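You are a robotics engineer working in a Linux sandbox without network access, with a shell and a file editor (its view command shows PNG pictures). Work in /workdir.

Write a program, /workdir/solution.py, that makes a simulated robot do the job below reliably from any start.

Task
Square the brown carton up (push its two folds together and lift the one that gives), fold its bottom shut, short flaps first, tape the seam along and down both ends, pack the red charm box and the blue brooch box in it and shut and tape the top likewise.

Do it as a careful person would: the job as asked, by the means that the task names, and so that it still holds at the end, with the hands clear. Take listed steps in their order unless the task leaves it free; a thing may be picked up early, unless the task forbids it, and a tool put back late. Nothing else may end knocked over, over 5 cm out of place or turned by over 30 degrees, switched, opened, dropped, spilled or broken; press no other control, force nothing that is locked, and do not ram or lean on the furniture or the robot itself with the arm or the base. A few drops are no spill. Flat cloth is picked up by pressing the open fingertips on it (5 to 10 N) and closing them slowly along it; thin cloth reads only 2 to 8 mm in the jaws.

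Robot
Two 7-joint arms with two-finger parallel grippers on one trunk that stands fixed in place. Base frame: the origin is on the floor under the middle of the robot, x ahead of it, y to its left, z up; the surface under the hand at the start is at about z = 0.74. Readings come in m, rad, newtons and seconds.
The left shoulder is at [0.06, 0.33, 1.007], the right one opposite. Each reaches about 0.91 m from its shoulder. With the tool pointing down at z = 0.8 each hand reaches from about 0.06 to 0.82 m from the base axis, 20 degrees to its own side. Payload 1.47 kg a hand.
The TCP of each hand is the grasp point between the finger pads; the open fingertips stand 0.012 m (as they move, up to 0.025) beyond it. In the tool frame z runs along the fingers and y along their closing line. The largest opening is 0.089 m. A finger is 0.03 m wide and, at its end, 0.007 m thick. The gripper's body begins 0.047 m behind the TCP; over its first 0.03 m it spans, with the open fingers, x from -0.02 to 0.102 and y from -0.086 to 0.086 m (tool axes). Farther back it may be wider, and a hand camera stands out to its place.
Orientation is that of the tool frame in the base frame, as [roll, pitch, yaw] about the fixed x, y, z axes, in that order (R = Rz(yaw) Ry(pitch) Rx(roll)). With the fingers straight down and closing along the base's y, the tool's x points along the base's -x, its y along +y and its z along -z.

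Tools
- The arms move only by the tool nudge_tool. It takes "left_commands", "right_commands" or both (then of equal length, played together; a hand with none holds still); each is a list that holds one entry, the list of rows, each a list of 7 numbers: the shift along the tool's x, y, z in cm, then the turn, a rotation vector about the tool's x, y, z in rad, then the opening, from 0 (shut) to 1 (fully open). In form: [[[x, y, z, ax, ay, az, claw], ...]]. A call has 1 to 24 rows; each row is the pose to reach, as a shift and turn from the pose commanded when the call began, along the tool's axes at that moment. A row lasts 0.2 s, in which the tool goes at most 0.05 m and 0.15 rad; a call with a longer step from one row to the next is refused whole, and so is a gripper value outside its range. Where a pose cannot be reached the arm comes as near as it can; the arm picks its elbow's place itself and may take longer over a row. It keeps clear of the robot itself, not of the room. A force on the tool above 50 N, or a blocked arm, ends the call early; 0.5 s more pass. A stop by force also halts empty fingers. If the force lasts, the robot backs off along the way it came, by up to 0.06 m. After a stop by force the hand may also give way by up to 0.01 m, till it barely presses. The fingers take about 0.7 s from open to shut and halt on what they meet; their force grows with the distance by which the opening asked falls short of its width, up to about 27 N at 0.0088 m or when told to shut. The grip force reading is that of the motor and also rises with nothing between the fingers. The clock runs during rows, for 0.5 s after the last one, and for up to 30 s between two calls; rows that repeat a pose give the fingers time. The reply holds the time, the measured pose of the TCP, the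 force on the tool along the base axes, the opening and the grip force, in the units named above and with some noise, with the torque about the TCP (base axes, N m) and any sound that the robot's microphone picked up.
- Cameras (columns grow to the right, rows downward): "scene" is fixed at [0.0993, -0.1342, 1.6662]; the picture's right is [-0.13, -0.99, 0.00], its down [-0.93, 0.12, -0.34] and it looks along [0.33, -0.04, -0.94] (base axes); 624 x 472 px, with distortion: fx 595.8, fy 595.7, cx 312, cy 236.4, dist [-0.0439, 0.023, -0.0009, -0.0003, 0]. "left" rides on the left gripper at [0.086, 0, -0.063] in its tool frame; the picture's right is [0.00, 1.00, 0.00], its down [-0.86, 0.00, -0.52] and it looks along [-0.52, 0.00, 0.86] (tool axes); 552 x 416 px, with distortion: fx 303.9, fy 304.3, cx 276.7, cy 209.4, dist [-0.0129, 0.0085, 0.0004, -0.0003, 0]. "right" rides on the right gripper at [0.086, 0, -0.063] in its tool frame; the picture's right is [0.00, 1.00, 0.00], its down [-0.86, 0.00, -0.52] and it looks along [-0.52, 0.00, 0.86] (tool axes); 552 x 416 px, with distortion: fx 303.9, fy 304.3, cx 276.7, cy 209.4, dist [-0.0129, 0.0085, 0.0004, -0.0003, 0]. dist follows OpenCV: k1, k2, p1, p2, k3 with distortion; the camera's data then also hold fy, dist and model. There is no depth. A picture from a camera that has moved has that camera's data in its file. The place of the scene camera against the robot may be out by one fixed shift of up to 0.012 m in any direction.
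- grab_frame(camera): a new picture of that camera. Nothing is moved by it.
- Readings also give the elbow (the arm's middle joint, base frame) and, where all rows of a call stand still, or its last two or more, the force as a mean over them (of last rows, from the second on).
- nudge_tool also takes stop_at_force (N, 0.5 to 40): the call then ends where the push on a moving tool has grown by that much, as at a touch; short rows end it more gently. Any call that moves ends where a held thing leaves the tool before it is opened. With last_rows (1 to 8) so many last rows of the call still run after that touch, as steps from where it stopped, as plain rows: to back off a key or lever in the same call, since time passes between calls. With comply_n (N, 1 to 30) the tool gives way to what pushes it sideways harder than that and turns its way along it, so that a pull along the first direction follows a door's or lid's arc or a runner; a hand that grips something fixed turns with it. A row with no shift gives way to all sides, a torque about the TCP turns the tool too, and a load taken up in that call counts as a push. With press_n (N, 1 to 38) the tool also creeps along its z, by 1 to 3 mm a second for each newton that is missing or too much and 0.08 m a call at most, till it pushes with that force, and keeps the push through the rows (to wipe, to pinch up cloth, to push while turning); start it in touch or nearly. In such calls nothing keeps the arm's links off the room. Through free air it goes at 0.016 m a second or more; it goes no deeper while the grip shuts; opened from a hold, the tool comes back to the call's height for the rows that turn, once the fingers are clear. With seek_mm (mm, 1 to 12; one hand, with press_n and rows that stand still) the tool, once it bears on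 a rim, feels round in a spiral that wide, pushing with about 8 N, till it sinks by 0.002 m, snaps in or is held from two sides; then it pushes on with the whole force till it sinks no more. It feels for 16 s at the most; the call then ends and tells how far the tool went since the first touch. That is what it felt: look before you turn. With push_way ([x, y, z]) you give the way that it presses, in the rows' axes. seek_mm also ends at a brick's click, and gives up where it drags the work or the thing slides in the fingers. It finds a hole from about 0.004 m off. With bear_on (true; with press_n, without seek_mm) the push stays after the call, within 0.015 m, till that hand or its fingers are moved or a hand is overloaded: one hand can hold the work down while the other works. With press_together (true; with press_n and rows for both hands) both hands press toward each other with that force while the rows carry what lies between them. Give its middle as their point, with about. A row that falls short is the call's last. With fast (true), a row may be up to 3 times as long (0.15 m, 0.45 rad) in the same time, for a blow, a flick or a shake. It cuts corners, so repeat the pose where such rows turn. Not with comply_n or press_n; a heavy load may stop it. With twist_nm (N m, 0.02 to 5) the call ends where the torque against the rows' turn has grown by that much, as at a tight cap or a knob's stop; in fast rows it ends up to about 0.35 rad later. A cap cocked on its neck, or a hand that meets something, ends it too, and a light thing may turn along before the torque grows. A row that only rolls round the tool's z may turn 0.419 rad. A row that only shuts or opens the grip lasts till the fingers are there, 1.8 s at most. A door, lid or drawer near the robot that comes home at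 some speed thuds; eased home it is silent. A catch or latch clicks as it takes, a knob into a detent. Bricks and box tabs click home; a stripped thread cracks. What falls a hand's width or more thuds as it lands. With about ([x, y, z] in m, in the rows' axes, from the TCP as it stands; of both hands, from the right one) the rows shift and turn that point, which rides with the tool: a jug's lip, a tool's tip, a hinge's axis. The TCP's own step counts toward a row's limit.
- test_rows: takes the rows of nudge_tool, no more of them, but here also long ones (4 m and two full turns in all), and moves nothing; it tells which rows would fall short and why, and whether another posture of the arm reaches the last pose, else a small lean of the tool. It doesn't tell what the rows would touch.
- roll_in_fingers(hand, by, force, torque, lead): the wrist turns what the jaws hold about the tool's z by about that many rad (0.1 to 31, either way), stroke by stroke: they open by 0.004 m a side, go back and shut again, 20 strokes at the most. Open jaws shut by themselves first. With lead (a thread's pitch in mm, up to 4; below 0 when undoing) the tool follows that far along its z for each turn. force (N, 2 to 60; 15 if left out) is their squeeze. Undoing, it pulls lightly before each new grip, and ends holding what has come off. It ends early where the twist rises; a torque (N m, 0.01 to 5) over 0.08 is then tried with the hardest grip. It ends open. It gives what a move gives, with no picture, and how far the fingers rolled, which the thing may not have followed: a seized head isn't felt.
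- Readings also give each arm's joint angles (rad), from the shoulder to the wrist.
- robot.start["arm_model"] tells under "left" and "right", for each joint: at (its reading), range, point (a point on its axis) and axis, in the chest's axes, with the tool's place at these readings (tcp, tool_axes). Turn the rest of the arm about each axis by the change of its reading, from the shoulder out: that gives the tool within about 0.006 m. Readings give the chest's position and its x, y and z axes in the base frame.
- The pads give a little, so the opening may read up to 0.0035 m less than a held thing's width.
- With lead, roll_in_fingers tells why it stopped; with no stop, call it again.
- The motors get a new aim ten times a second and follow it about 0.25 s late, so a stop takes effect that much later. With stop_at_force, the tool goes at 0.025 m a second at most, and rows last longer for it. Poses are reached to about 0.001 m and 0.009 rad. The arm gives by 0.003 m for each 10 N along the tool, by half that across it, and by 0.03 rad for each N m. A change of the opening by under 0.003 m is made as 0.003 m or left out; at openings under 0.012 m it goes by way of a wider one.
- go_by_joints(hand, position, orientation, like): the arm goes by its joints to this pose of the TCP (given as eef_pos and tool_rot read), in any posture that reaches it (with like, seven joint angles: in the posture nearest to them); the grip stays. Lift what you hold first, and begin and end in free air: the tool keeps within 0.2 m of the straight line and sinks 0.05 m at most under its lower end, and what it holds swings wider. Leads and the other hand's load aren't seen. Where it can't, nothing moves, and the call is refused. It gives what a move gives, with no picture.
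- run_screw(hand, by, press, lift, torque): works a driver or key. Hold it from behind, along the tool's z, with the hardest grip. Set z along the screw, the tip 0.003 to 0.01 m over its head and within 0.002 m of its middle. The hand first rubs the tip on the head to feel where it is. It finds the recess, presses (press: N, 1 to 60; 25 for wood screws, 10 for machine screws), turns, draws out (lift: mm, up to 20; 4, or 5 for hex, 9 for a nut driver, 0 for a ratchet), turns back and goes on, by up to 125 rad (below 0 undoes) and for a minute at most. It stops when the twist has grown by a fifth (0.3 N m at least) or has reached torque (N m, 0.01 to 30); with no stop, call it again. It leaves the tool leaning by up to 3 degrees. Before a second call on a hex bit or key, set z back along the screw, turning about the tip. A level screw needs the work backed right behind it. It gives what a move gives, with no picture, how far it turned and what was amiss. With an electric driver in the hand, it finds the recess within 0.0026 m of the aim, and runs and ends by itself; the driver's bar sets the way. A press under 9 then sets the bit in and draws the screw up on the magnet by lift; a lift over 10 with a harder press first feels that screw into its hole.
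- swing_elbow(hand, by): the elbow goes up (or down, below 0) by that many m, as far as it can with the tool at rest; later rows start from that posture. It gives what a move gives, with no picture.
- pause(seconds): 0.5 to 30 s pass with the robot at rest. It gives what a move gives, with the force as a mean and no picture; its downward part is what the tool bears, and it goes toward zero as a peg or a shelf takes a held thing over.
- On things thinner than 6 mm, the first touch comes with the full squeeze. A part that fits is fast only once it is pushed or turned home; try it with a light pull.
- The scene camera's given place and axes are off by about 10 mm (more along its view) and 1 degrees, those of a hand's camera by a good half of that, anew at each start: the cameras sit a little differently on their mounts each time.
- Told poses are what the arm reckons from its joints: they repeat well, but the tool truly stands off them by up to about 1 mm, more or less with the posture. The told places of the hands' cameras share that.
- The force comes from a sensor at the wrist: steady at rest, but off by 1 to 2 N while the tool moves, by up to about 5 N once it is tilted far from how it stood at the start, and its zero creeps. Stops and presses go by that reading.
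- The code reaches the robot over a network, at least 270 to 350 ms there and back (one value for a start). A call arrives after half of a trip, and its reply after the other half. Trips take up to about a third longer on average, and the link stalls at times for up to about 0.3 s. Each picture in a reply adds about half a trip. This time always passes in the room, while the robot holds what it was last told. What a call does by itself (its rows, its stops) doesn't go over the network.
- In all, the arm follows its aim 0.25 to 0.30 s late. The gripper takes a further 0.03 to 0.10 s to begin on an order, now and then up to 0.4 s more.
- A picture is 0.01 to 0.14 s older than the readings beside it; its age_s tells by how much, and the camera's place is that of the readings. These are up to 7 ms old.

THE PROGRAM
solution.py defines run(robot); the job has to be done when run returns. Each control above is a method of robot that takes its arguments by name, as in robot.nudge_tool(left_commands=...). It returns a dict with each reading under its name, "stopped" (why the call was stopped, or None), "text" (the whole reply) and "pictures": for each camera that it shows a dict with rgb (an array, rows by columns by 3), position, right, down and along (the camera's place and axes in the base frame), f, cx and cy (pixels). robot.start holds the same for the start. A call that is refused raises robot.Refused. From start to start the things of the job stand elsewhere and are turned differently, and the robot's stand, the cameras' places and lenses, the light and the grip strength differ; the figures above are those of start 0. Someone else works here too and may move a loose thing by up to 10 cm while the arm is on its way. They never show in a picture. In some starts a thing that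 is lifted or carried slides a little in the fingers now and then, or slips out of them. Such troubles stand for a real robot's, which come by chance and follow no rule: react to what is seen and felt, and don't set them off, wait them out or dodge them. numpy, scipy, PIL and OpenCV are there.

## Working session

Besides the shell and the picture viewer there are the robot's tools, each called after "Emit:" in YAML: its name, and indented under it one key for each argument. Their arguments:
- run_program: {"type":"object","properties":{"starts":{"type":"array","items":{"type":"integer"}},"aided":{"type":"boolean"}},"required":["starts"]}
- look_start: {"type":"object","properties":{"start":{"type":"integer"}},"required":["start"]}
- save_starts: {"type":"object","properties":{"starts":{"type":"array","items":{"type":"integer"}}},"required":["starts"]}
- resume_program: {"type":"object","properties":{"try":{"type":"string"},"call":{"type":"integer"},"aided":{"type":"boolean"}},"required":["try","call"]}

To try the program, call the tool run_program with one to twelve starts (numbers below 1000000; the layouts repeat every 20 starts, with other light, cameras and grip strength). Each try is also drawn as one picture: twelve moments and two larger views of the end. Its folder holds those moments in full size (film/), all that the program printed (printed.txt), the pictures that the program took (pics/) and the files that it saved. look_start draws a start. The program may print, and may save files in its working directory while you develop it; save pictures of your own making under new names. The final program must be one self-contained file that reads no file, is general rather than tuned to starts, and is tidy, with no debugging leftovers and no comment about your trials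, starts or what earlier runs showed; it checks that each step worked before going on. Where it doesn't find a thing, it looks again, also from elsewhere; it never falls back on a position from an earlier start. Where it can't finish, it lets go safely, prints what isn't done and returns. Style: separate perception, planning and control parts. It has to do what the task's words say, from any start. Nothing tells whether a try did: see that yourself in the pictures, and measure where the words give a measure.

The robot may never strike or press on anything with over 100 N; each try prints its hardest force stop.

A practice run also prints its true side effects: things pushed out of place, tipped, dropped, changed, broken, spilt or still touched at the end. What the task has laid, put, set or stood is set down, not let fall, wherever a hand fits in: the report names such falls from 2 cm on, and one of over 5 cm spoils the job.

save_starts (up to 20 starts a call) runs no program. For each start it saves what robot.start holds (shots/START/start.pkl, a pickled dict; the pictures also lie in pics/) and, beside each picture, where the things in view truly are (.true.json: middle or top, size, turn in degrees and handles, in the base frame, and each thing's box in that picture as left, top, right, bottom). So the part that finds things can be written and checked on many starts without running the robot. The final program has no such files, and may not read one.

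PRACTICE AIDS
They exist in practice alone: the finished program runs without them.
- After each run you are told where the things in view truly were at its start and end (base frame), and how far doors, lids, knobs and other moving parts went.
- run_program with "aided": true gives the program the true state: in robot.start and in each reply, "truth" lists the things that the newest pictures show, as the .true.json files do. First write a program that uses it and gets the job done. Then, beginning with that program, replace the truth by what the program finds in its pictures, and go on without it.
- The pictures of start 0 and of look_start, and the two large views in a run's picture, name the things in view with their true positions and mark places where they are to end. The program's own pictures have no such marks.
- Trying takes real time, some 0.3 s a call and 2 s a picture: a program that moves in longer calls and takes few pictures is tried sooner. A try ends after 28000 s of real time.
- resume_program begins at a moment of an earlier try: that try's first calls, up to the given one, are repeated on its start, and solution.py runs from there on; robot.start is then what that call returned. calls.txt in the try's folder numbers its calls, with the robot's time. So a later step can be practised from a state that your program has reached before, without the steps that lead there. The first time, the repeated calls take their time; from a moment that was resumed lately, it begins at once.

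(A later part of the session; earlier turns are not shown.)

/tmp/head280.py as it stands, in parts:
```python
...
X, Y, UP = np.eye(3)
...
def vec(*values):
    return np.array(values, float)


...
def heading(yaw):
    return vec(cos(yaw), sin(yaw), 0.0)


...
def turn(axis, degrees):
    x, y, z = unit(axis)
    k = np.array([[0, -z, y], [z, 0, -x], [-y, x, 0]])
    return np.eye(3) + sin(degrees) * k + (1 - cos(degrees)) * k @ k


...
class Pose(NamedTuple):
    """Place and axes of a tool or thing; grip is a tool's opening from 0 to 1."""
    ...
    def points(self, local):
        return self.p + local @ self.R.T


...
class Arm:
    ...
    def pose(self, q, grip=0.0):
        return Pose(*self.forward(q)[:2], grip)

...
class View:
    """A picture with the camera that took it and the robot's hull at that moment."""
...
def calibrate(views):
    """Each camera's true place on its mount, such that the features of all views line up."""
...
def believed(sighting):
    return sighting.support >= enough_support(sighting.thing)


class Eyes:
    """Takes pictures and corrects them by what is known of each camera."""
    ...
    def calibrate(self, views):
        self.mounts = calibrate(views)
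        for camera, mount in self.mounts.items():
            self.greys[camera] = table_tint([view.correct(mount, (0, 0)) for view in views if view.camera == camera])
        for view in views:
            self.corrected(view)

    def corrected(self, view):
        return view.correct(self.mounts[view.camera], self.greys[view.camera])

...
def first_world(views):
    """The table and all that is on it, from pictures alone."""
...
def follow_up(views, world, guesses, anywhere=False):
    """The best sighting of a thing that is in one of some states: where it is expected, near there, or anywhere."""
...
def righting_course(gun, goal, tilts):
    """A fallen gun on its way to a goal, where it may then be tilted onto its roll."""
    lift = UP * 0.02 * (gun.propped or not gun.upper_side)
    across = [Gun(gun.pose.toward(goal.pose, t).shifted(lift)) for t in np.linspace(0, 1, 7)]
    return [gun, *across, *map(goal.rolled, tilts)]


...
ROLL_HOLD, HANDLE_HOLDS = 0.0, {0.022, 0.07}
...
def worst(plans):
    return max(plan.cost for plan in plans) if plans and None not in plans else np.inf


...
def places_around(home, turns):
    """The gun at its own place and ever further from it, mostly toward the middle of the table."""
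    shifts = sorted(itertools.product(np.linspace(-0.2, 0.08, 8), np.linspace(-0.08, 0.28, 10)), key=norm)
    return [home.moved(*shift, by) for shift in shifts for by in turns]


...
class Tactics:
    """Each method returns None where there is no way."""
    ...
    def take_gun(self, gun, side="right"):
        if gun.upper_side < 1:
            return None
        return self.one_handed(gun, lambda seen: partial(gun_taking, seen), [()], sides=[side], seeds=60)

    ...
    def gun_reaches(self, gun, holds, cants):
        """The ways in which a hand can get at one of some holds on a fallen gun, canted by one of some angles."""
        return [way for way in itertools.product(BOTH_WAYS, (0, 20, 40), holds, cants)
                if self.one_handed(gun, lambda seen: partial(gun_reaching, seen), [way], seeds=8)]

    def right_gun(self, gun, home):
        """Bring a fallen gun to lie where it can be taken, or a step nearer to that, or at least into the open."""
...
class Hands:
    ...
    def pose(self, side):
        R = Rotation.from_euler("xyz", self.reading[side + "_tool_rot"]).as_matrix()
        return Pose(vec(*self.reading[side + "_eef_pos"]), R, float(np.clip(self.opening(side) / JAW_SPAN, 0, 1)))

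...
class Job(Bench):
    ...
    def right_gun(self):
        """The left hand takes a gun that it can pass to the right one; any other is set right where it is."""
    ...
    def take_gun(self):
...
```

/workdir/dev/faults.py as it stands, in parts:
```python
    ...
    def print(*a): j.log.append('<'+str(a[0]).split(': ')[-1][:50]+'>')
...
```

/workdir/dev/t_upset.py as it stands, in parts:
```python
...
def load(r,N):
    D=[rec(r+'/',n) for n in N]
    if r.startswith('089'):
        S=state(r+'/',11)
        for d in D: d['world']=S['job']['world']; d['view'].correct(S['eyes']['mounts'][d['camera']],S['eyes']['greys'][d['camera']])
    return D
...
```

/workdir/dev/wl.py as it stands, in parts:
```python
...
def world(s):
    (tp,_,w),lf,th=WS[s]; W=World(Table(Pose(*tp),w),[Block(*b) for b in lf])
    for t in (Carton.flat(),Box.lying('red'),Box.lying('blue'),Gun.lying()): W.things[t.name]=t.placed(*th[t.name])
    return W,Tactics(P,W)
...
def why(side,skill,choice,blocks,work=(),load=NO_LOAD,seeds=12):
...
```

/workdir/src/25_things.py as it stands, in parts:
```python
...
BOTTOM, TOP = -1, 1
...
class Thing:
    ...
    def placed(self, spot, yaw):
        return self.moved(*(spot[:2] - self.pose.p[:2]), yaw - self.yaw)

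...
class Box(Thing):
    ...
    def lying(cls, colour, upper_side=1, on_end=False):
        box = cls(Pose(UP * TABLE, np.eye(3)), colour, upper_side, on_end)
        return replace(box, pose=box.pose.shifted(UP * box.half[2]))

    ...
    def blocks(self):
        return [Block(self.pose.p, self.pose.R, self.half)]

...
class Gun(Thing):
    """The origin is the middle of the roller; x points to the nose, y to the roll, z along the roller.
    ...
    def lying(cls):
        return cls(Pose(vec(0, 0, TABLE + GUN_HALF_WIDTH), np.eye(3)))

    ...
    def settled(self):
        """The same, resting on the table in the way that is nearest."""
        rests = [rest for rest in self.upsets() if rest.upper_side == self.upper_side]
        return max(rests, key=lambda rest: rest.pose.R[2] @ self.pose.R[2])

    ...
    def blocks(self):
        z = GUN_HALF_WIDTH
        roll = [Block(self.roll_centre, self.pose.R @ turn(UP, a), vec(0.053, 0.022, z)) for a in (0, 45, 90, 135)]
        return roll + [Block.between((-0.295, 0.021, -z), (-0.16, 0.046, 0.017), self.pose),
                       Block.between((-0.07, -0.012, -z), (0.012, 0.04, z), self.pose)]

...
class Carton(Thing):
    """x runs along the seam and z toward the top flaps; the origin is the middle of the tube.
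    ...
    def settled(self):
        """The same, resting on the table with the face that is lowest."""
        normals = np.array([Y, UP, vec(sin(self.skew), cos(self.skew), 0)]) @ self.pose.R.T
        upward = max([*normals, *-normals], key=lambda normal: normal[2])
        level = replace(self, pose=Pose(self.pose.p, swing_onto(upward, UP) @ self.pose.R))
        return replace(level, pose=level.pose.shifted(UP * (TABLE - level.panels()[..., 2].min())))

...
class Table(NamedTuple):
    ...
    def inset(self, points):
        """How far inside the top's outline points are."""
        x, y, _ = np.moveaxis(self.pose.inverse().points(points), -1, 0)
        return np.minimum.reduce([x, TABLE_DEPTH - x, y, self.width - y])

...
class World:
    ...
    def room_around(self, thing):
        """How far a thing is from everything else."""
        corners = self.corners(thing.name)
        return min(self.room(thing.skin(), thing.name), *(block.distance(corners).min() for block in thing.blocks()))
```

View /workdir/view/proof121.png

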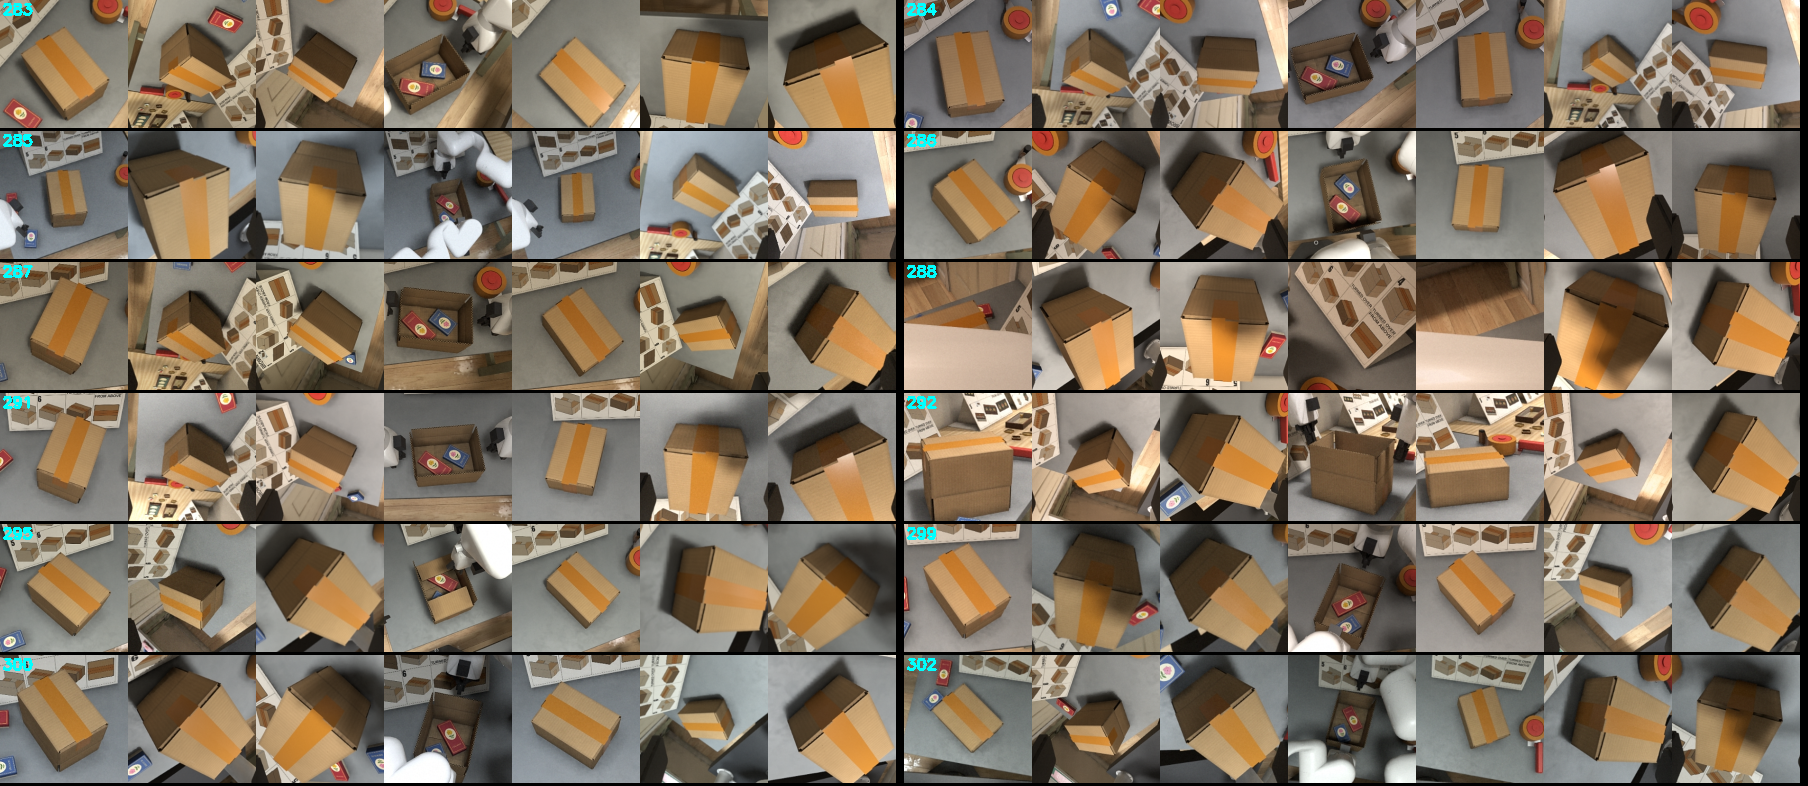

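View /workdir/view/end300.png

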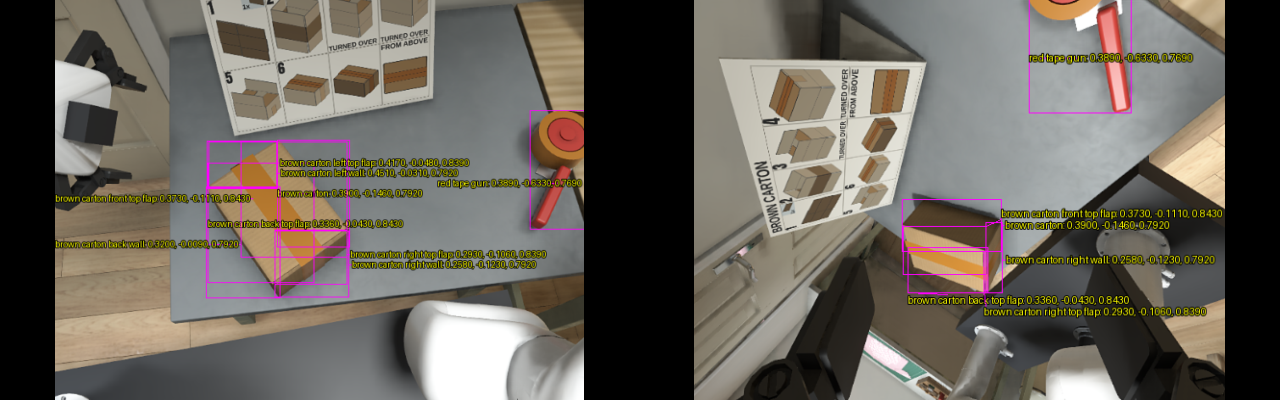

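```bash
cd /workdir && cat dev/wl.py | cut -c1-220; grep -n "class Table" -A32 src/25_things.py; grep -n "class World" -A40 src/25_things.py; grep -n "def passes" -A8 src/60_tactics.py; grep -n "def one_handed" -A14 src/60_tactics.py; grep -n "def carrying_cares" -A16 src/*.py | cut -d- -f3-
```

```text
exec(open('/workdir/dev/ld.py').read())
WS=pickle.load(open('/workdir/dev/worlds.pkl','rb'))
H=Hands(Fake(start(0))); P=Planner(H.arms)
def world(s):
    (tp,_,w),lf,th=WS[s]; W=World(Table(Pose(*tp),w),[Block(*b) for b in lf])
    for t in (Carton.flat(),Box.lying('red'),Box.lying('blue'),Gun.lying()): W.things[t.name]=t.placed(*th[t.name])
    return W,Tactics(P,W)
def standing(end):
    return Carton(Pose(np.zeros(3),frame(UP*end,X))).settled()
def why(side,skill,choice,blocks,work=(),load=NO_LOAD,seeds=12):
    arm=P.arms[side]; path=skill(*choice); st=[k for k,v in path.items() for _ in v]; path=sum(path.values(),[])
    p=np.array([x.p for x in path]); R=np.array([x.R for x in path]); hand=np.array([np.r_[hand_spheres(x.grip),load] for x in path])
    body=len(hand[0])-len(load)-FINGER_SPHERES; tool=p[:,None]+hand[...,:3]@R.swapaxes(-1,-2); gaps=block_gaps(tool,hand[0,:,3],blocks)
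    gaps[...,:body]=np.minimum(gaps[...,:body],tool[...,:body,2]-hand[0,:body,3]-TABLE)-0.003
    s=norm(p-0.22*R[...,2]-arm.shoulder); k=np.unravel_index(gaps.argmin(),gaps.shape)
    o='%s %s room %.3f@%s/%d stretch %.2f-%.2f'%(side,choice if len(str(choice))<40 else '',gaps.min(),st[k[0]],k[1],s.min(),s.max())
    q=arm.seeds(p[:1],R[:1],seeds)[0]; Q=np.zeros((len(q),0,7))
    for t in range(len(p)):
        q,m=arm.solve(p[t],R[t],q,8 if t==0 else 4,0.1*(t==0)*(np.arange(len(q))%2)[:,None]); g=(m<0.001)&(arm.leeway(q)>0.12)
        if not g.any(): return print(o,'IK lost at',t,st[t],m.min().round(4),q[m.argmin()].round(2))
        q,Q=q[g],np.concatenate([Q,q[:,None]],1)[g]
    c,r=arm.hull(Q,hand); L=slice(Arm.TRUNK,len(Arm.LINKS))
    print(o,'n',len(Q),'link',np.minimum(block_gaps(c[...,L,:],r[L],[*blocks,*work]),c[...,L,2]-r[L]-TABLE).min((1,2)).max().round(3),'self',self_gap(c,r).min(1).max().round(3))
def pairwhy(skill,vl,vr,blocks,work=()):
    a=P.tracks('left',skill,[vl],blocks,work); b=P.tracks('right',skill,[vr],blocks,work)
    if not a: why('left',skill,vl,blocks,work)
    if not b: why('right',skill,vr,blocks,work)
    if a and b:
        x,y=max(itertools.product(a,b),key=lambda t:t[0].gap(t[1])-0.001*(t[0].cost+t[1].cost)); G=sphere_gap(x.centres,x.radii,y.centres,y.radii); t=G.argmin(); g=norm(x.centres[t][:,None]-y.centres[t])-x.radii[:,None]-
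        print('cost %.2f %.2f gap %.3f at %d %s spheres'%(x.cost,y.cost,G[t],t,x.stages[t]),np.array(np.unravel_index(g.argmin(),g.shape))-16,'q',x.q.min(0).round(1),x.q.max(0).round(1),y.q.min(0).round(1),y.q.max(0).rou
def top(W,*extra,label=''):
    S=300; im=np.full((250,370,3),255,np.uint8)
    def px(p): return np.int32(np.c_[(0.45-p[:,1])*S,(0.92-p[:,0])*S])
    def poly(p,c): cv2.polylines(im,[cv2.convexHull(px(p))],True,c,1,cv2.LINE_AA)
    poly(W.table.pose.points(np.array([(0,0,0),(0,W.table.width,0),(TABLE_DEPTH,0,0),(TABLE_DEPTH,W.table.width,0.)])),(120,120,120))
    for b in W.fixtures[:4]: poly(b.corners(),(0,0,0))
    for n,t in W.things.items():
        for b in t.blocks(): poly(b.corners(),{'carton':(150,100,0),'red box':(255,0,0),'blue box':(0,0,255),'tape gun':(255,120,0)}[n])
    for t in extra: poly(t.blocks()[0].corners(),(0,170,0))
    cv2.putText(im,str(label),(4,16),0,0.55,(0,0,0),1); return im
369:class Table(NamedTuple):
370-    """x runs from the near edge away from the robot, y from the right edge to the left."""
371-    pose: Pose
372-    width: float
373-
374-    def inset(self, points):
375-        """How far inside the top's outline points are."""
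376-        x, y, _ = np.moveaxis(self.pose.inverse().points(points), -1, 0)
377-        return np.minimum.reduce([x, TABLE_DEPTH - x, y, self.width - y])
378-
379-    def widened(self, by):
380-        """The top together with a strip of the table that adjoins it on the right."""
381-        return Table(self.pose.shifted(-self.pose.R[:, 1] * by), self.width + by)
382-
383-
384-ROBOT_STAND = [Block.between((-0.3, -0.6, 0.0), (0.17, 0.6, TABLE)),
385-               Block.between((-0.3, -0.12, 0.0), (-0.04, 0.12, 2.0))]
386-UNSEEN_ROOM = ROBOT_STAND + [Block.between((0.2, -1.2, 0.0), (1.3, 1.2, 0.86)),
387-                             Block.between((0.57, -1.2, 0.0), (1.3, 1.2, 1.03))]
388-
389-
390-class World:
391-    """The table, what stands around it, and by name the things that lie on it."""
392-
393-    def __init__(self, table, leaflet):
394-        self.table, self.things = table, {}
395-        wall = (TABLE_DEPTH, -2, 0), (2, 2, 3)
396-        next_table = (-0.15, -2, 0), (1, -0.09, TABLE + 0.06)
397-        next_leaflet = (0.36, -2, 0), (1, -0.13, TABLE + 0.3)
398-        around = [Block.between(*span, table.pose) for span in (wall, next_table, next_leaflet)]
399-        self.fixtures = ROBOT_STAND + leaflet + around
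400-
401-    def having(self, thing):
390:class World:
391-    """The table, what stands around it, and by name the things that lie on it."""
392-
393-    def __init__(self, table, leaflet):
394-        self.table, self.things = table, {}
395-        wall = (TABLE_DEPTH, -2, 0), (2, 2, 3)
396-        next_table = (-0.15, -2, 0), (1, -0.09, TABLE + 0.06)
397-        next_leaflet = (0.36, -2, 0), (1, -0.13, TABLE + 0.3)
398-        around = [Block.between(*span, table.pose) for span in (wall, next_table, next_leaflet)]
399-        self.fixtures = ROBOT_STAND + leaflet + around
400-
401-    def having(self, thing):
402-        """The same world with a thing at another place."""
403-        world = copy(self)
404-        world.things = {**self.things, thing.name: thing}
405-        return world
406-
407-    @property
408-    def middle(self):
409-        """The middle of the free part of the table."""
410-        return self.table.pose.points(vec(0.2, self.table.width / 2, TABLE))
411-
412-    @property
413-    def boxes(self):
414-        return [thing for thing in self.things.values() if isinstance(thing, Box)]
415-
416-    def blocks(self, *but):
417-        things = [thing for name, thing in self.things.items() if name not in but]
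418-        return self.fixtures + [block for thing in things for block in thing.blocks()]
419-
420-    def corners(self, *but):
421-        return np.concatenate([block.corners() for block in self.blocks(*but)])
422-
423-    def room(self, points, *but):
424-        """How far clouds of points are from the nearest obstacle."""
425-        return np.minimum.reduce([block.distance(points).min(-1) for block in self.blocks(*but)])
426-
427-    def room_around(self, thing):
428-        """How far a thing is from everything else."""
429-        corners = self.corners(thing.name)
430-        return min(self.room(thing.skin(), thing.name), *(block.distance(corners).min() for block in thing.blocks()))
81:    def passes(self, course, margin=0.008):
82-        """Whether a thing keeps clear of everything on a course, or at least comes no nearer."""
83-        room = [self.world.room_around(thing) for thing in course]
84-        return min(room) > min(margin, room[0] - margin / 3)
85-
86-    def slides(self, start, goal):
87-        level = glide(start, goal, 0).inverse()
88-        return [replace(start, pose=glide(start, goal, t).carry(level.carry(start.pose))) for t in np.linspace(0, 1, 7)]
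89-
76:    def one_handed(self, thing, skill, choices, goal=None, sides=SIDES, **options):
77-        found = [Plan(skill, {side: track}, goal) for side in sides for track in self.planner.tracks(
78-            side, skill(thing), list(choices), self.world.blocks(thing.name), thing.blocks(), **options)[:1]]
79-        return cheapest(found)
80-
81-    def passes(self, course, margin=0.008):
82-        """Whether a thing keeps clear of everything on a course, or at least comes no nearer."""
83-        room = [self.world.room_around(thing) for thing in course]
84-        return min(room) > min(margin, room[0] - margin / 3)
85-
86-    def slides(self, start, goal):
87-        level = glide(start, goal, 0).inverse()
88-        return [replace(start, pose=glide(start, goal, t).carry(level.carry(start.pose))) for t in np.linspace(0, 1, 7)]
89-
90-    def drag(self, carton, goal):
src/50_motion_planning.py:171:def carrying_cares(grasp, table):
    """A load is never turned over, and is best carried level and low over the table, in case it slips."""
    def upright(R):
        return (R @ grasp.R[2])[..., 2]

    return (lambda p, R: upright(R) + 0.3, lambda p, R: table.inset(p) - 0.04,
            lambda p, R: TABLE + 0.33 - p[..., 2], lambda p, R: upright(R) - cos(25))


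def camera_pose(eye, target, roll, grip=1.0):
    """The tool pose for a picture from eye toward target; with no roll the picture's top is ahead."""
    axes = frame(target - eye, vec(0.0, -1.0, 0.0)) @ turn(UP, roll)
    return Pose(eye, axes).carry(CAMERA_MOUNT.inverse()).gripping(grip)
```

```bash
cd /workdir && cat > /tmp/g300.py <<'EOF'
exec(open('/workdir/dev/wl.py').read())
W,T=world(0); home=W.things['tape gun']
for n in('red box','blue box'): W.things.pop(n)
W.things['carton']=Carton(Pose(vec(0.355,-0.077,0)+heading(26+90)*0.0768,turn(UP,26)),flaps={BOTTOM:np.full(4,90.),TOP:np.full(4,90.)},taped=(BOTTOM,TOP)).settled()
def gun_at(x,y,yaw):
    g=Gun.lying().placed(vec(0,0,0),yaw); return g.placed(vec(x,y,0)-g.pose.points(vec(-0.1415,0.0505,0)),yaw)
g=gun_at(0.389,-0.633,-41); W.things['tape gun']=g
print('table',W.table.pose.p,W.table.width,'inset roll',W.table.inset(g.roll_centre),'nose',W.table.inset(g.pose.p),'room',W.room_around(g))
print('take',worst([T.take_gun(g)]))
why('right',partial(gun_taking,g),(),W.blocks('tape gun'),g.blocks(),seeds=60)
print('reaches',T.gun_reaches(g,HANDLE_HOLDS,[0]))
r=T.right_gun(g,home); print('right',r and (r.goal.pose.p,r.goal.yaw))
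for there in places_around(home,(0,25,-25))[:4]:
    c=righting_course(g,g.placed(there.pose.p,there.yaw),(0,)); print([round(float(W.table.inset(s.roll_centre)),3) for s in c],[round(W.room_around(s),3) for s in c])
EOF
python3 /tmp/g300.py; grep -n "def places_around" -A8 src/*.py | cut -d- -f3-; grep -n "def lies_like" -A6 src/25_things.py; grep -n "widened" src/*.py
```

```text
table [ 0.166 -0.641  0.   ] 0.7850000000000008 inset roll 0.005658912371383162 nose -0.1042755314114241 room -0.03110090864302384
take 1.6644559589570596
right () room 0.036@near/8 stretch 0.24-0.27 n 36 link 0.117 self 0.08
reaches [(1, 0, 0.022, 0), (1, 0, 0.07, 0), (1, 20, 0.022, 0), (1, 40, 0.07, 0), (-1, 20, 0.022, 0), (-1, 40, 0.07, 0)]
right (array([ 0.569, -0.594,  0.769]), -22.202543733322315)
[0.006, 0.006, 0.028, 0.048, 0.067, 0.084, 0.101, 0.116, 0.116] [np.float64(-0.031), np.float64(-0.031), np.float64(-0.002), np.float64(0.028), np.float64(0.054), np.float64(0.053), np.float64(0.056), np.float64(0.063), np.float64(0.063)]
[0.006, 0.006, 0.023, 0.036, 0.046, 0.054, 0.06, 0.065, 0.065] [np.float64(-0.031), np.float64(-0.031), np.float64(-0.001), np.float64(0.029), np.float64(0.038), np.float64(0.049), np.float64(0.05), np.float64(0.025), np.float64(0.025)]
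[0.006, 0.006, 0.032, 0.058, 0.083, 0.109, 0.134, 0.158, 0.158] [np.float64(-0.031), np.float64(-0.031), np.float64(-0.002), np.float64(0.027), np.float64(0.057), np.float64(0.086), np.float64(0.091), np.float64(0.087), np.float64(0.087)]
[0.006, 0.006, 0.028, 0.049, 0.068, 0.086, 0.103, 0.118, 0.118] [np.float64(-0.031), np.float64(-0.031), np.float64(-0.001), np.float64(0.029), np.float64(0.059), np.float64(0.079), np.float64(0.089), np.float64(0.103), np.float64(0.103)]
src/60_tactics.py:50:def places_around(home, turns):
    """The gun at its own place and ever further from it, mostly toward the middle of the table."""
    shifts = sorted(itertools.product(np.linspace(-0.2, 0.08, 8), np.linspace(-0.08, 0.28, 10)), key=norm)
    return [home.moved(*shift, by) for shift in shifts for by in turns]


def gun_load(grasp):
    return np.c_[grasp.inverse().points(Gun.SPHERES[:, :3]), Gun.SPHERES[:, 3]]

167:    def lies_like(self, other):
168-        return (self.upper_side, self.propped) == (other.upper_side, other.propped) and self.distance(other) < 0.04
169-
170-    def upsets(self):
171-        """On either side, on its roller and on its roll."""
172-        rests = ((0, 0, GUN_HALF_WIDTH), (180, 0, 0.025), (90, -6.6, ROLLER), (-90, -21, 0.147))
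173-        return [Gun(Pose(at_height(self.pose.p, TABLE + z), turn(UP, self.yaw) @ turn(Y, pitch) @ turn(X, roll)))
src/25_things.py:379:    def widened(self, by):
src/40_watching.py:79:    area = world.table.widened(0.15 if isinstance(guesses[0], Gun) else 0.0)
```

```bash
cd /workdir && cat dev/pt.py | cut -c1-260; sed -n 1,112p src/40_watching.py; ls runs/121_start300/pics/*.png | tail -42 | xargs -n1 basename | sed 's/.png//' | tr '\n' ' '; sed -n 596,662p runs/121_start300/calls.txt | awk '{printf "%s %s %s|", $1,$2,substr($4,1,2)}'
```

```text
exec(open('/workdir/dev/ld.py').read()); exec(open('/workdir/dev/harness.py').read().split('def run(robot)')[0])
def state(r,k): return loads_(open(glob.glob('/workdir/runs/%s/state_%02d.pkl'%(r if r[-1]=='/' else r+'*',k),recursive=True)[0],'rb').read())
def rec(r,n):
    d=loads_(open(glob.glob('/workdir/runs/%s/v%04d.pkl'%(r if r[-1]=='/' else r+'*',n),recursive=True)[0],'rb').read())
    v=View(d['camera'],{**d['pic'],'rgb':cv2.imdecode(d['pic']['rgb'],1)},d['spheres'])
    if d['mounts']: v.correct(d['mounts'][v.camera],d['greys'][v.camera])
    d['view']=v; return d
def draw(v,*things,col=(0,255,0)):
    im=v.rgb.copy()
    for th in things:
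        S=th.solids(); V=np.concatenate([s.vertices for s in S]); a,b,sh,n,c=outline(v,S)
        for p in v.project(V[a]*(1-sh)+V[b]*sh): cv2.circle(im,(int(p[0]+.5),int(p[1]+.5)),1,col,-1)
    return im
def ns(r): return [int(x[-8:-4]) for x in sorted(glob.glob('/workdir/runs/%s/v[0-9]*.pkl'%r))]
def lines(r,*keys): return [(int(l.split('#')[1].split()[0]),l.strip()) for l in open('/workdir/runs/'+r+'/log.txt') if '#' in l and all(k in l for k in keys)]
def runs(p): return [x.split('/')[-1]+'/' for x in sorted(glob.glob('/workdir/runs/%s*'%p))]
# ======================================================================================
# Perception: keeping track
# ======================================================================================


def enough_support(thing):
    if isinstance(thing, Gun) and (thing.upper_side > 0 or thing.propped):
        return 0.55
    return 0.6 if isinstance(thing, Carton) else 0.4


def believed(sighting):
    return sighting.support >= enough_support(sighting.thing)


class Eyes:
    """Takes pictures and corrects them by what is known of each camera."""

    def __init__(self, hands):
        self.hands, self.mounts, self.greys = hands, {}, {}

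    def calibrate(self, views):
        self.mounts = calibrate(views)
        for camera, mount in self.mounts.items():
            self.greys[camera] = table_tint([view.correct(mount, (0, 0)) for view in views if view.camera == camera])
        for view in views:
            self.corrected(view)

    def corrected(self, view):
        return view.correct(self.mounts[view.camera], self.greys[view.camera])

    def look(self, *cameras):
        return [self.corrected(self.hands.picture(camera)) for camera in cameras or ("scene", *SIDES)]


def first_world(views):
    """The table and all that is on it, from pictures alone."""
    table = find_table(views)
    leaflet = table and find_leaflet(views, table)
    if not table:
        raise Setback("the table was not found")
    world = World(table, leaflet or [Block.between((0.34, 0, 0), (TABLE_DEPTH, table.width, TABLE + 0.28), table.pose)])
    for thing in (Carton.flat(), Gun.lying(), Box.lying("red"), Box.lying("blue")):
        sighting = find([view.without(distractions(world, thing)) for view in views], thing, table)
        if not believed(sighting):
            raise Setback(f"the {thing.name} was not found")
        world.things[thing.name] = sighting.thing
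    world.things["carton"] = right_way_round(views, world.things["carton"]).thing
    return world


def distractions(world, thing):
    """Blocks round the other things, which may hide a small thing or be taken for it."""
    others = [known for name, known in world.things.items() if thing.name not in (name, "carton")]
    return [block for known in others for block in known.blocks()]


def unhidden(views, world, thing):
    """The views, blind where other things are in front of a thing."""
    def in_front(view, block):
        return block.distance(np.linspace(thing.skin(), view.pose.p, 60)).min() < 0.015

    return [view.without([block for block in distractions(world, thing) if in_front(view, block)]) for view in views]


def follow_up(views, world, guesses, anywhere=False):
    """The best sighting of a thing that is in one of some states: where it is expected, near there, or anywhere."""
    def merit(sighting):
        """A box's pale base looks like the table, so that does not count against it."""
        return sighting.support - (0 if isinstance(sighting.thing, Box) else 4 * bare_share(views, sighting.thing))

    def best_of(sightings):
        return max(sightings, key=lambda sighting: merit(sighting) + 0.04 * (sighting is sightings[0]))

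    def doubtful(sighting):
        return sighting.support < enough_support(sighting.thing) + 0.15

    views = [view.without(distractions(world, guesses[0])) for view in views]
    area = world.table.widened(0.15 if isinstance(guesses[0], Gun) else 0.0)
    best = best_of([refine(views, guess) for guess in guesses])
    if doubtful(best):
        best = best_of([find(views, guess, area, 0.13, 60) for guess in guesses])
    if anywhere:
        best = best_of([best] + [find(views, guess, area) for guess in guesses + guesses[0].upsets()])
    if anywhere and doubtful(best):
        propped = [find(views, guess, area) for guess in guesses[0].proppings()]
        best = best_of([best] + [seen for seen in propped if believed(seen) and seen.support > best.support + 0.15])
    return best


def has_moved(views, world, thing):
    """Whether a thing is not where it is expected, or else fits clearly better elsewhere."""
    here, best = refine(unhidden(views, world, thing), thing), follow_up(views, world, [thing])
    likelier = best if best.support > here.support + 0.15 else here
    return here.support < HIDDEN or likelier.thing.distance(thing) > 0.018


548_right 551_scene 552_left 553_right 565_scene 566_left 567_right 573_scene 574_right 577_scene 578_right 594_scene 595_left 596_right 658_scene 659_left 660_right 663_left 666_scene 667_left 668_right 677_scene 678_left 679_right 682_scene 683_left 684_right 697_scene 698_left 699_right 700_scene 701_left 702_right 703_scene 704_left 705_right 706_scene 707_left 708_right 709_scene 710_left 711_right 596 1124.3 pa|597 1125.3 nu|598 1126.7 pa|599 1128.2 nu|600 1129.7 nu|601 1130.7 nu|602 1131.8 nu|603 1133.4 nu|604 1134.4 nu|605 1135.5 nu|606 1137.2 nu|607 1140.1 nu|608 1143.8 nu|609 1145.7 nu|610 1147.6 go|611 1149.5 go|612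 1151.3 go|613 1153.2 nu|614 1154.8 go|615 1156.3 go|616 1157.8 go|617 1159.3 go|618 1161.7 go|619 1163.3 go|620 1165.8 nu|621 1166.2 gr|622 1166.7 gr|623 1167.3 gr|624 1171.2 go|625 1173.0 go|626 1173.4 gr|627 1175.5 go|628 1177.5 go|629 1178.7 gr|630 1179.3 gr|631 1179.8 gr|632 1183.7 nu|633 1185.7 go|634 1187.7 go|635 1189.8 go|636 1191.8 go|637 1193.7 go|638 1195.3 nu|639 1197.8 go|640 1198.2 gr|641 1198.7 gr|642 1199.3 gr|643 1201.5 nu|644 1206.5 nu|645 1206.9 gr|646 1207.5 gr|647 1208.0 gr|648 1209.7 pa|649 1211.1 nu|650 1213.8 nu|651 1215.9 nu|652 1217.8 nu|653 1219.7 go|654 1221.6 go|655 1223.5 go|656 1225.4 go|657 1226.9 nu|658 1229.5 go|659 1231.8 nu|660 1232.1 gr|661 1232.7 gr|662 1233.2 gr|
```

```bash
cd /workdir && cat dev/ld.py | cut -c1-240; cat > /tmp/p300.py <<'EOF'
exec(open('/workdir/dev/wl.py').read())
import json
np.set_printoptions(precision=3,suppress=True)
D='/workdir/runs/121_start300/pics/'
def V(f):
    j=json.load(open(D+f+'.json')); return View(f.split('_')[1],{**j,'rgb':cv2.imread(D+f+'.png')[...,::-1].copy()},np.zeros((0,4)))
F=[f.split('/')[-1][:-4] for f in sorted(glob.glob(D+'*.png'))]
S=F[3:]; k=next(i for i,f in enumerate(S) if 'scene' in f); S=S[:k+3]; print(S)
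views=[V(f) for f in S]; E=Eyes(None); E.calibrate(views); W=first_world(views); home=W.things['tape gun']
print('table',W.table.pose.p,W.table.pose.R[:2,0],W.table.width,'home',home.pose.points(vec(-0.1415,0.0505,0)),home.yaw)
for n in('red box','blue box'): W.things.pop(n)
W.things['carton']=Carton(Pose(vec(0.355,-0.077,0)+heading(26+90)*0.0768,turn(UP,26)),flaps={BOTTOM:np.full(4,90.),TOP:np.full(4,90.)},taped=(BOTTOM,TOP)).settled()
g=home
for fs in (('658_scene','659_left','660_right'),('666_scene','667_left','668_right'),('709_scene','710_left','711_right')):
    s=follow_up([E.corrected(V(f)) for f in fs],W,[g],g is home); print(fs[0],s.support,s.thing.pose.points(vec(-0.1415,0.0505,0)),s.thing.yaw,s.thing.upper_side,s.thing.propped)
    if believed(s): g=s.thing
W.things['tape gun']=g; T=Tactics(P,W)
print('take',worst([T.take_gun(g)]),'inset',W.table.inset(g.roll_centre),'room',W.room_around(g)); why('right',partial(gun_taking,g),(),W.blocks('tape gun'),g.blocks(),seeds=60)
r=T.right_gun(g,home); print('right',r and (r.goal.pose.p,r.goal.yaw))
EOF
python3 /tmp/p300.py
```

```text
import sys,pickle,time,glob,json,os
exec(''.join(open(f).read() for f in sorted(glob.glob('/workdir/src/[1-8]*.py'))))
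np.set_printoptions(precision=3,suppress=True,linewidth=200)
SURV=sorted(glob.glob('/workdir/runs/03[012]_start*/survey.pkl'),key=lambda f:int(f.split('start')[1].split('/')[0]))
def start(s): return pickle.load(open('/workdir/shots/%d/start.pkl'%s,'rb'))
def shot_truth(s):
    T={}
    for f in glob.glob('/workdir/shots/%d/pics/*.true.json'%s):
        d=json.load(open(f)); T.update({t['name']:t for t in (d['things'] if isinstance(d,dict) else d)})
    return T
def survey(f,cal=True):
    s=int(f.split('start')[1].split('/')[0]); data,T=pickle.load(open(f,'rb')); T={**shot_truth(s),**T}
    views=[View(*d) for d in data]
    if cal:
        c=f[:-4]+'_cal.pkl'
        if not os.path.exists(c): pickle.dump({k:tuple(v) for k,v in calibrate(views).items()},open(c,'wb'))
        fx={k:Pose(*v) for k,v in pickle.load(open(c,'rb')).items()}
        for c in fx:
            own=[v for v in views if v.camera==c]
            for v in own: v.correct(fx[c],(0,0))
            g=table_tint(own)
            for v in own: v.correct(fx[c],g)
    return s,views,T
def show(ims,cols=3,scale=1,name='a'):
    w=max(i.shape[1] for i in ims); h=max(i.shape[0] for i in ims); ims=[np.pad(i,((0,h-i.shape[0]),(0,w-i.shape[1]),(0,0))) for i in ims]
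    ims+=[ims[0]*0]*(-len(ims)%cols); o=np.vstack([np.hstack(ims[k:k+cols]) for k in range(0,len(ims),cols)])
    cv2.imwrite('/workdir/view/%s.png'%name,cv2.resize(o[:,:,::-1],None,fx=scale,fy=scale,interpolation=cv2.INTER_AREA))
class Fake:
    def __init__(s,st): s.start=st
['023_left', '028_left', '035_left', '040_left', '046_right', '054_right', '059_right', '064_right', '067_scene', '068_left', '069_right']
table [ 0.166 -0.641  0.   ] [ 0.998 -0.061] 0.7850000000000008 home [ 0.387 -0.548  0.769] 1.6548587220556166
658_scene 0.8245614035087719 [ 0.41  -0.684  0.769] 55.862894163442974 1 False
666_scene 0.8070175438596491 [ 0.41  -0.684  0.769] 55.06077436562317 1 False
709_scene 0.8421052631578947 [ 0.409 -0.684  0.769] 54.50960904107649 1 False
take inf inset 0.0071904067326464816 room -0.06000000000000005
right () room -0.037@near/16 stretch 0.57-0.60 n 60 link 0.084 self 0.336
right None
```

```bash
cd /workdir && cmp solution.py bak/solution_121.py && cat src/*.py | cmp - solution.py && wc -l src/*.py && cat /tmp/p300.py
```

```text
   165 src/10_geometry.py
   129 src/20_robot_model.py
   432 src/25_things.py
   174 src/30_views.py
   274 src/35_finding.py
    97 src/40_watching.py
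   185 src/50_motion_planning.py
   309 src/55_skills.py
   390 src/60_tactics.py
   136 src/70_hands.py
    88 src/75_mover.py
   146 src/78_worker.py
    67 src/79_taper.py
   502 src/80_job.py
     2 src/90_run.py
  3096 total
exec(open('/workdir/dev/wl.py').read())
import json
np.set_printoptions(precision=3,suppress=True)
D='/workdir/runs/121_start300/pics/'
def V(f):
    j=json.load(open(D+f+'.json')); return View(f.split('_')[1],{**j,'rgb':cv2.imread(D+f+'.png')[...,::-1].copy()},np.zeros((0,4)))
F=[f.split('/')[-1][:-4] for f in sorted(glob.glob(D+'*.png'))]
S=F[3:]; k=next(i for i,f in enumerate(S) if 'scene' in f); S=S[:k+3]; print(S)
views=[V(f) for f in S]; E=Eyes(None); E.calibrate(views); W=first_world(views); home=W.things['tape gun']
print('table',W.table.pose.p,W.table.pose.R[:2,0],W.table.width,'home',home.pose.points(vec(-0.1415,0.0505,0)),home.yaw)
for n in('red box','blue box'): W.things.pop(n)
W.things['carton']=Carton(Pose(vec(0.355,-0.077,0)+heading(26+90)*0.0768,turn(UP,26)),flaps={BOTTOM:np.full(4,90.),TOP:np.full(4,90.)},taped=(BOTTOM,TOP)).settled()
g=home
for fs in (('658_scene','659_left','660_right'),('666_scene','667_left','668_right'),('709_scene','710_left','711_right')):
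    s=follow_up([E.corrected(V(f)) for f in fs],W,[g],g is home); print(fs[0],s.support,s.thing.pose.points(vec(-0.1415,0.0505,0)),s.thing.yaw,s.thing.upper_side,s.thing.propped)
    if believed(s): g=s.thing
W.things['tape gun']=g; T=Tactics(P,W)
print('take',worst([T.take_gun(g)]),'inset',W.table.inset(g.roll_centre),'room',W.room_around(g)); why('right',partial(gun_taking,g),(),W.blocks('tape gun'),g.blocks(),seeds=60)
r=T.right_gun(g,home); print('right',r and (r.goal.pose.p,r.goal.yaw))
```

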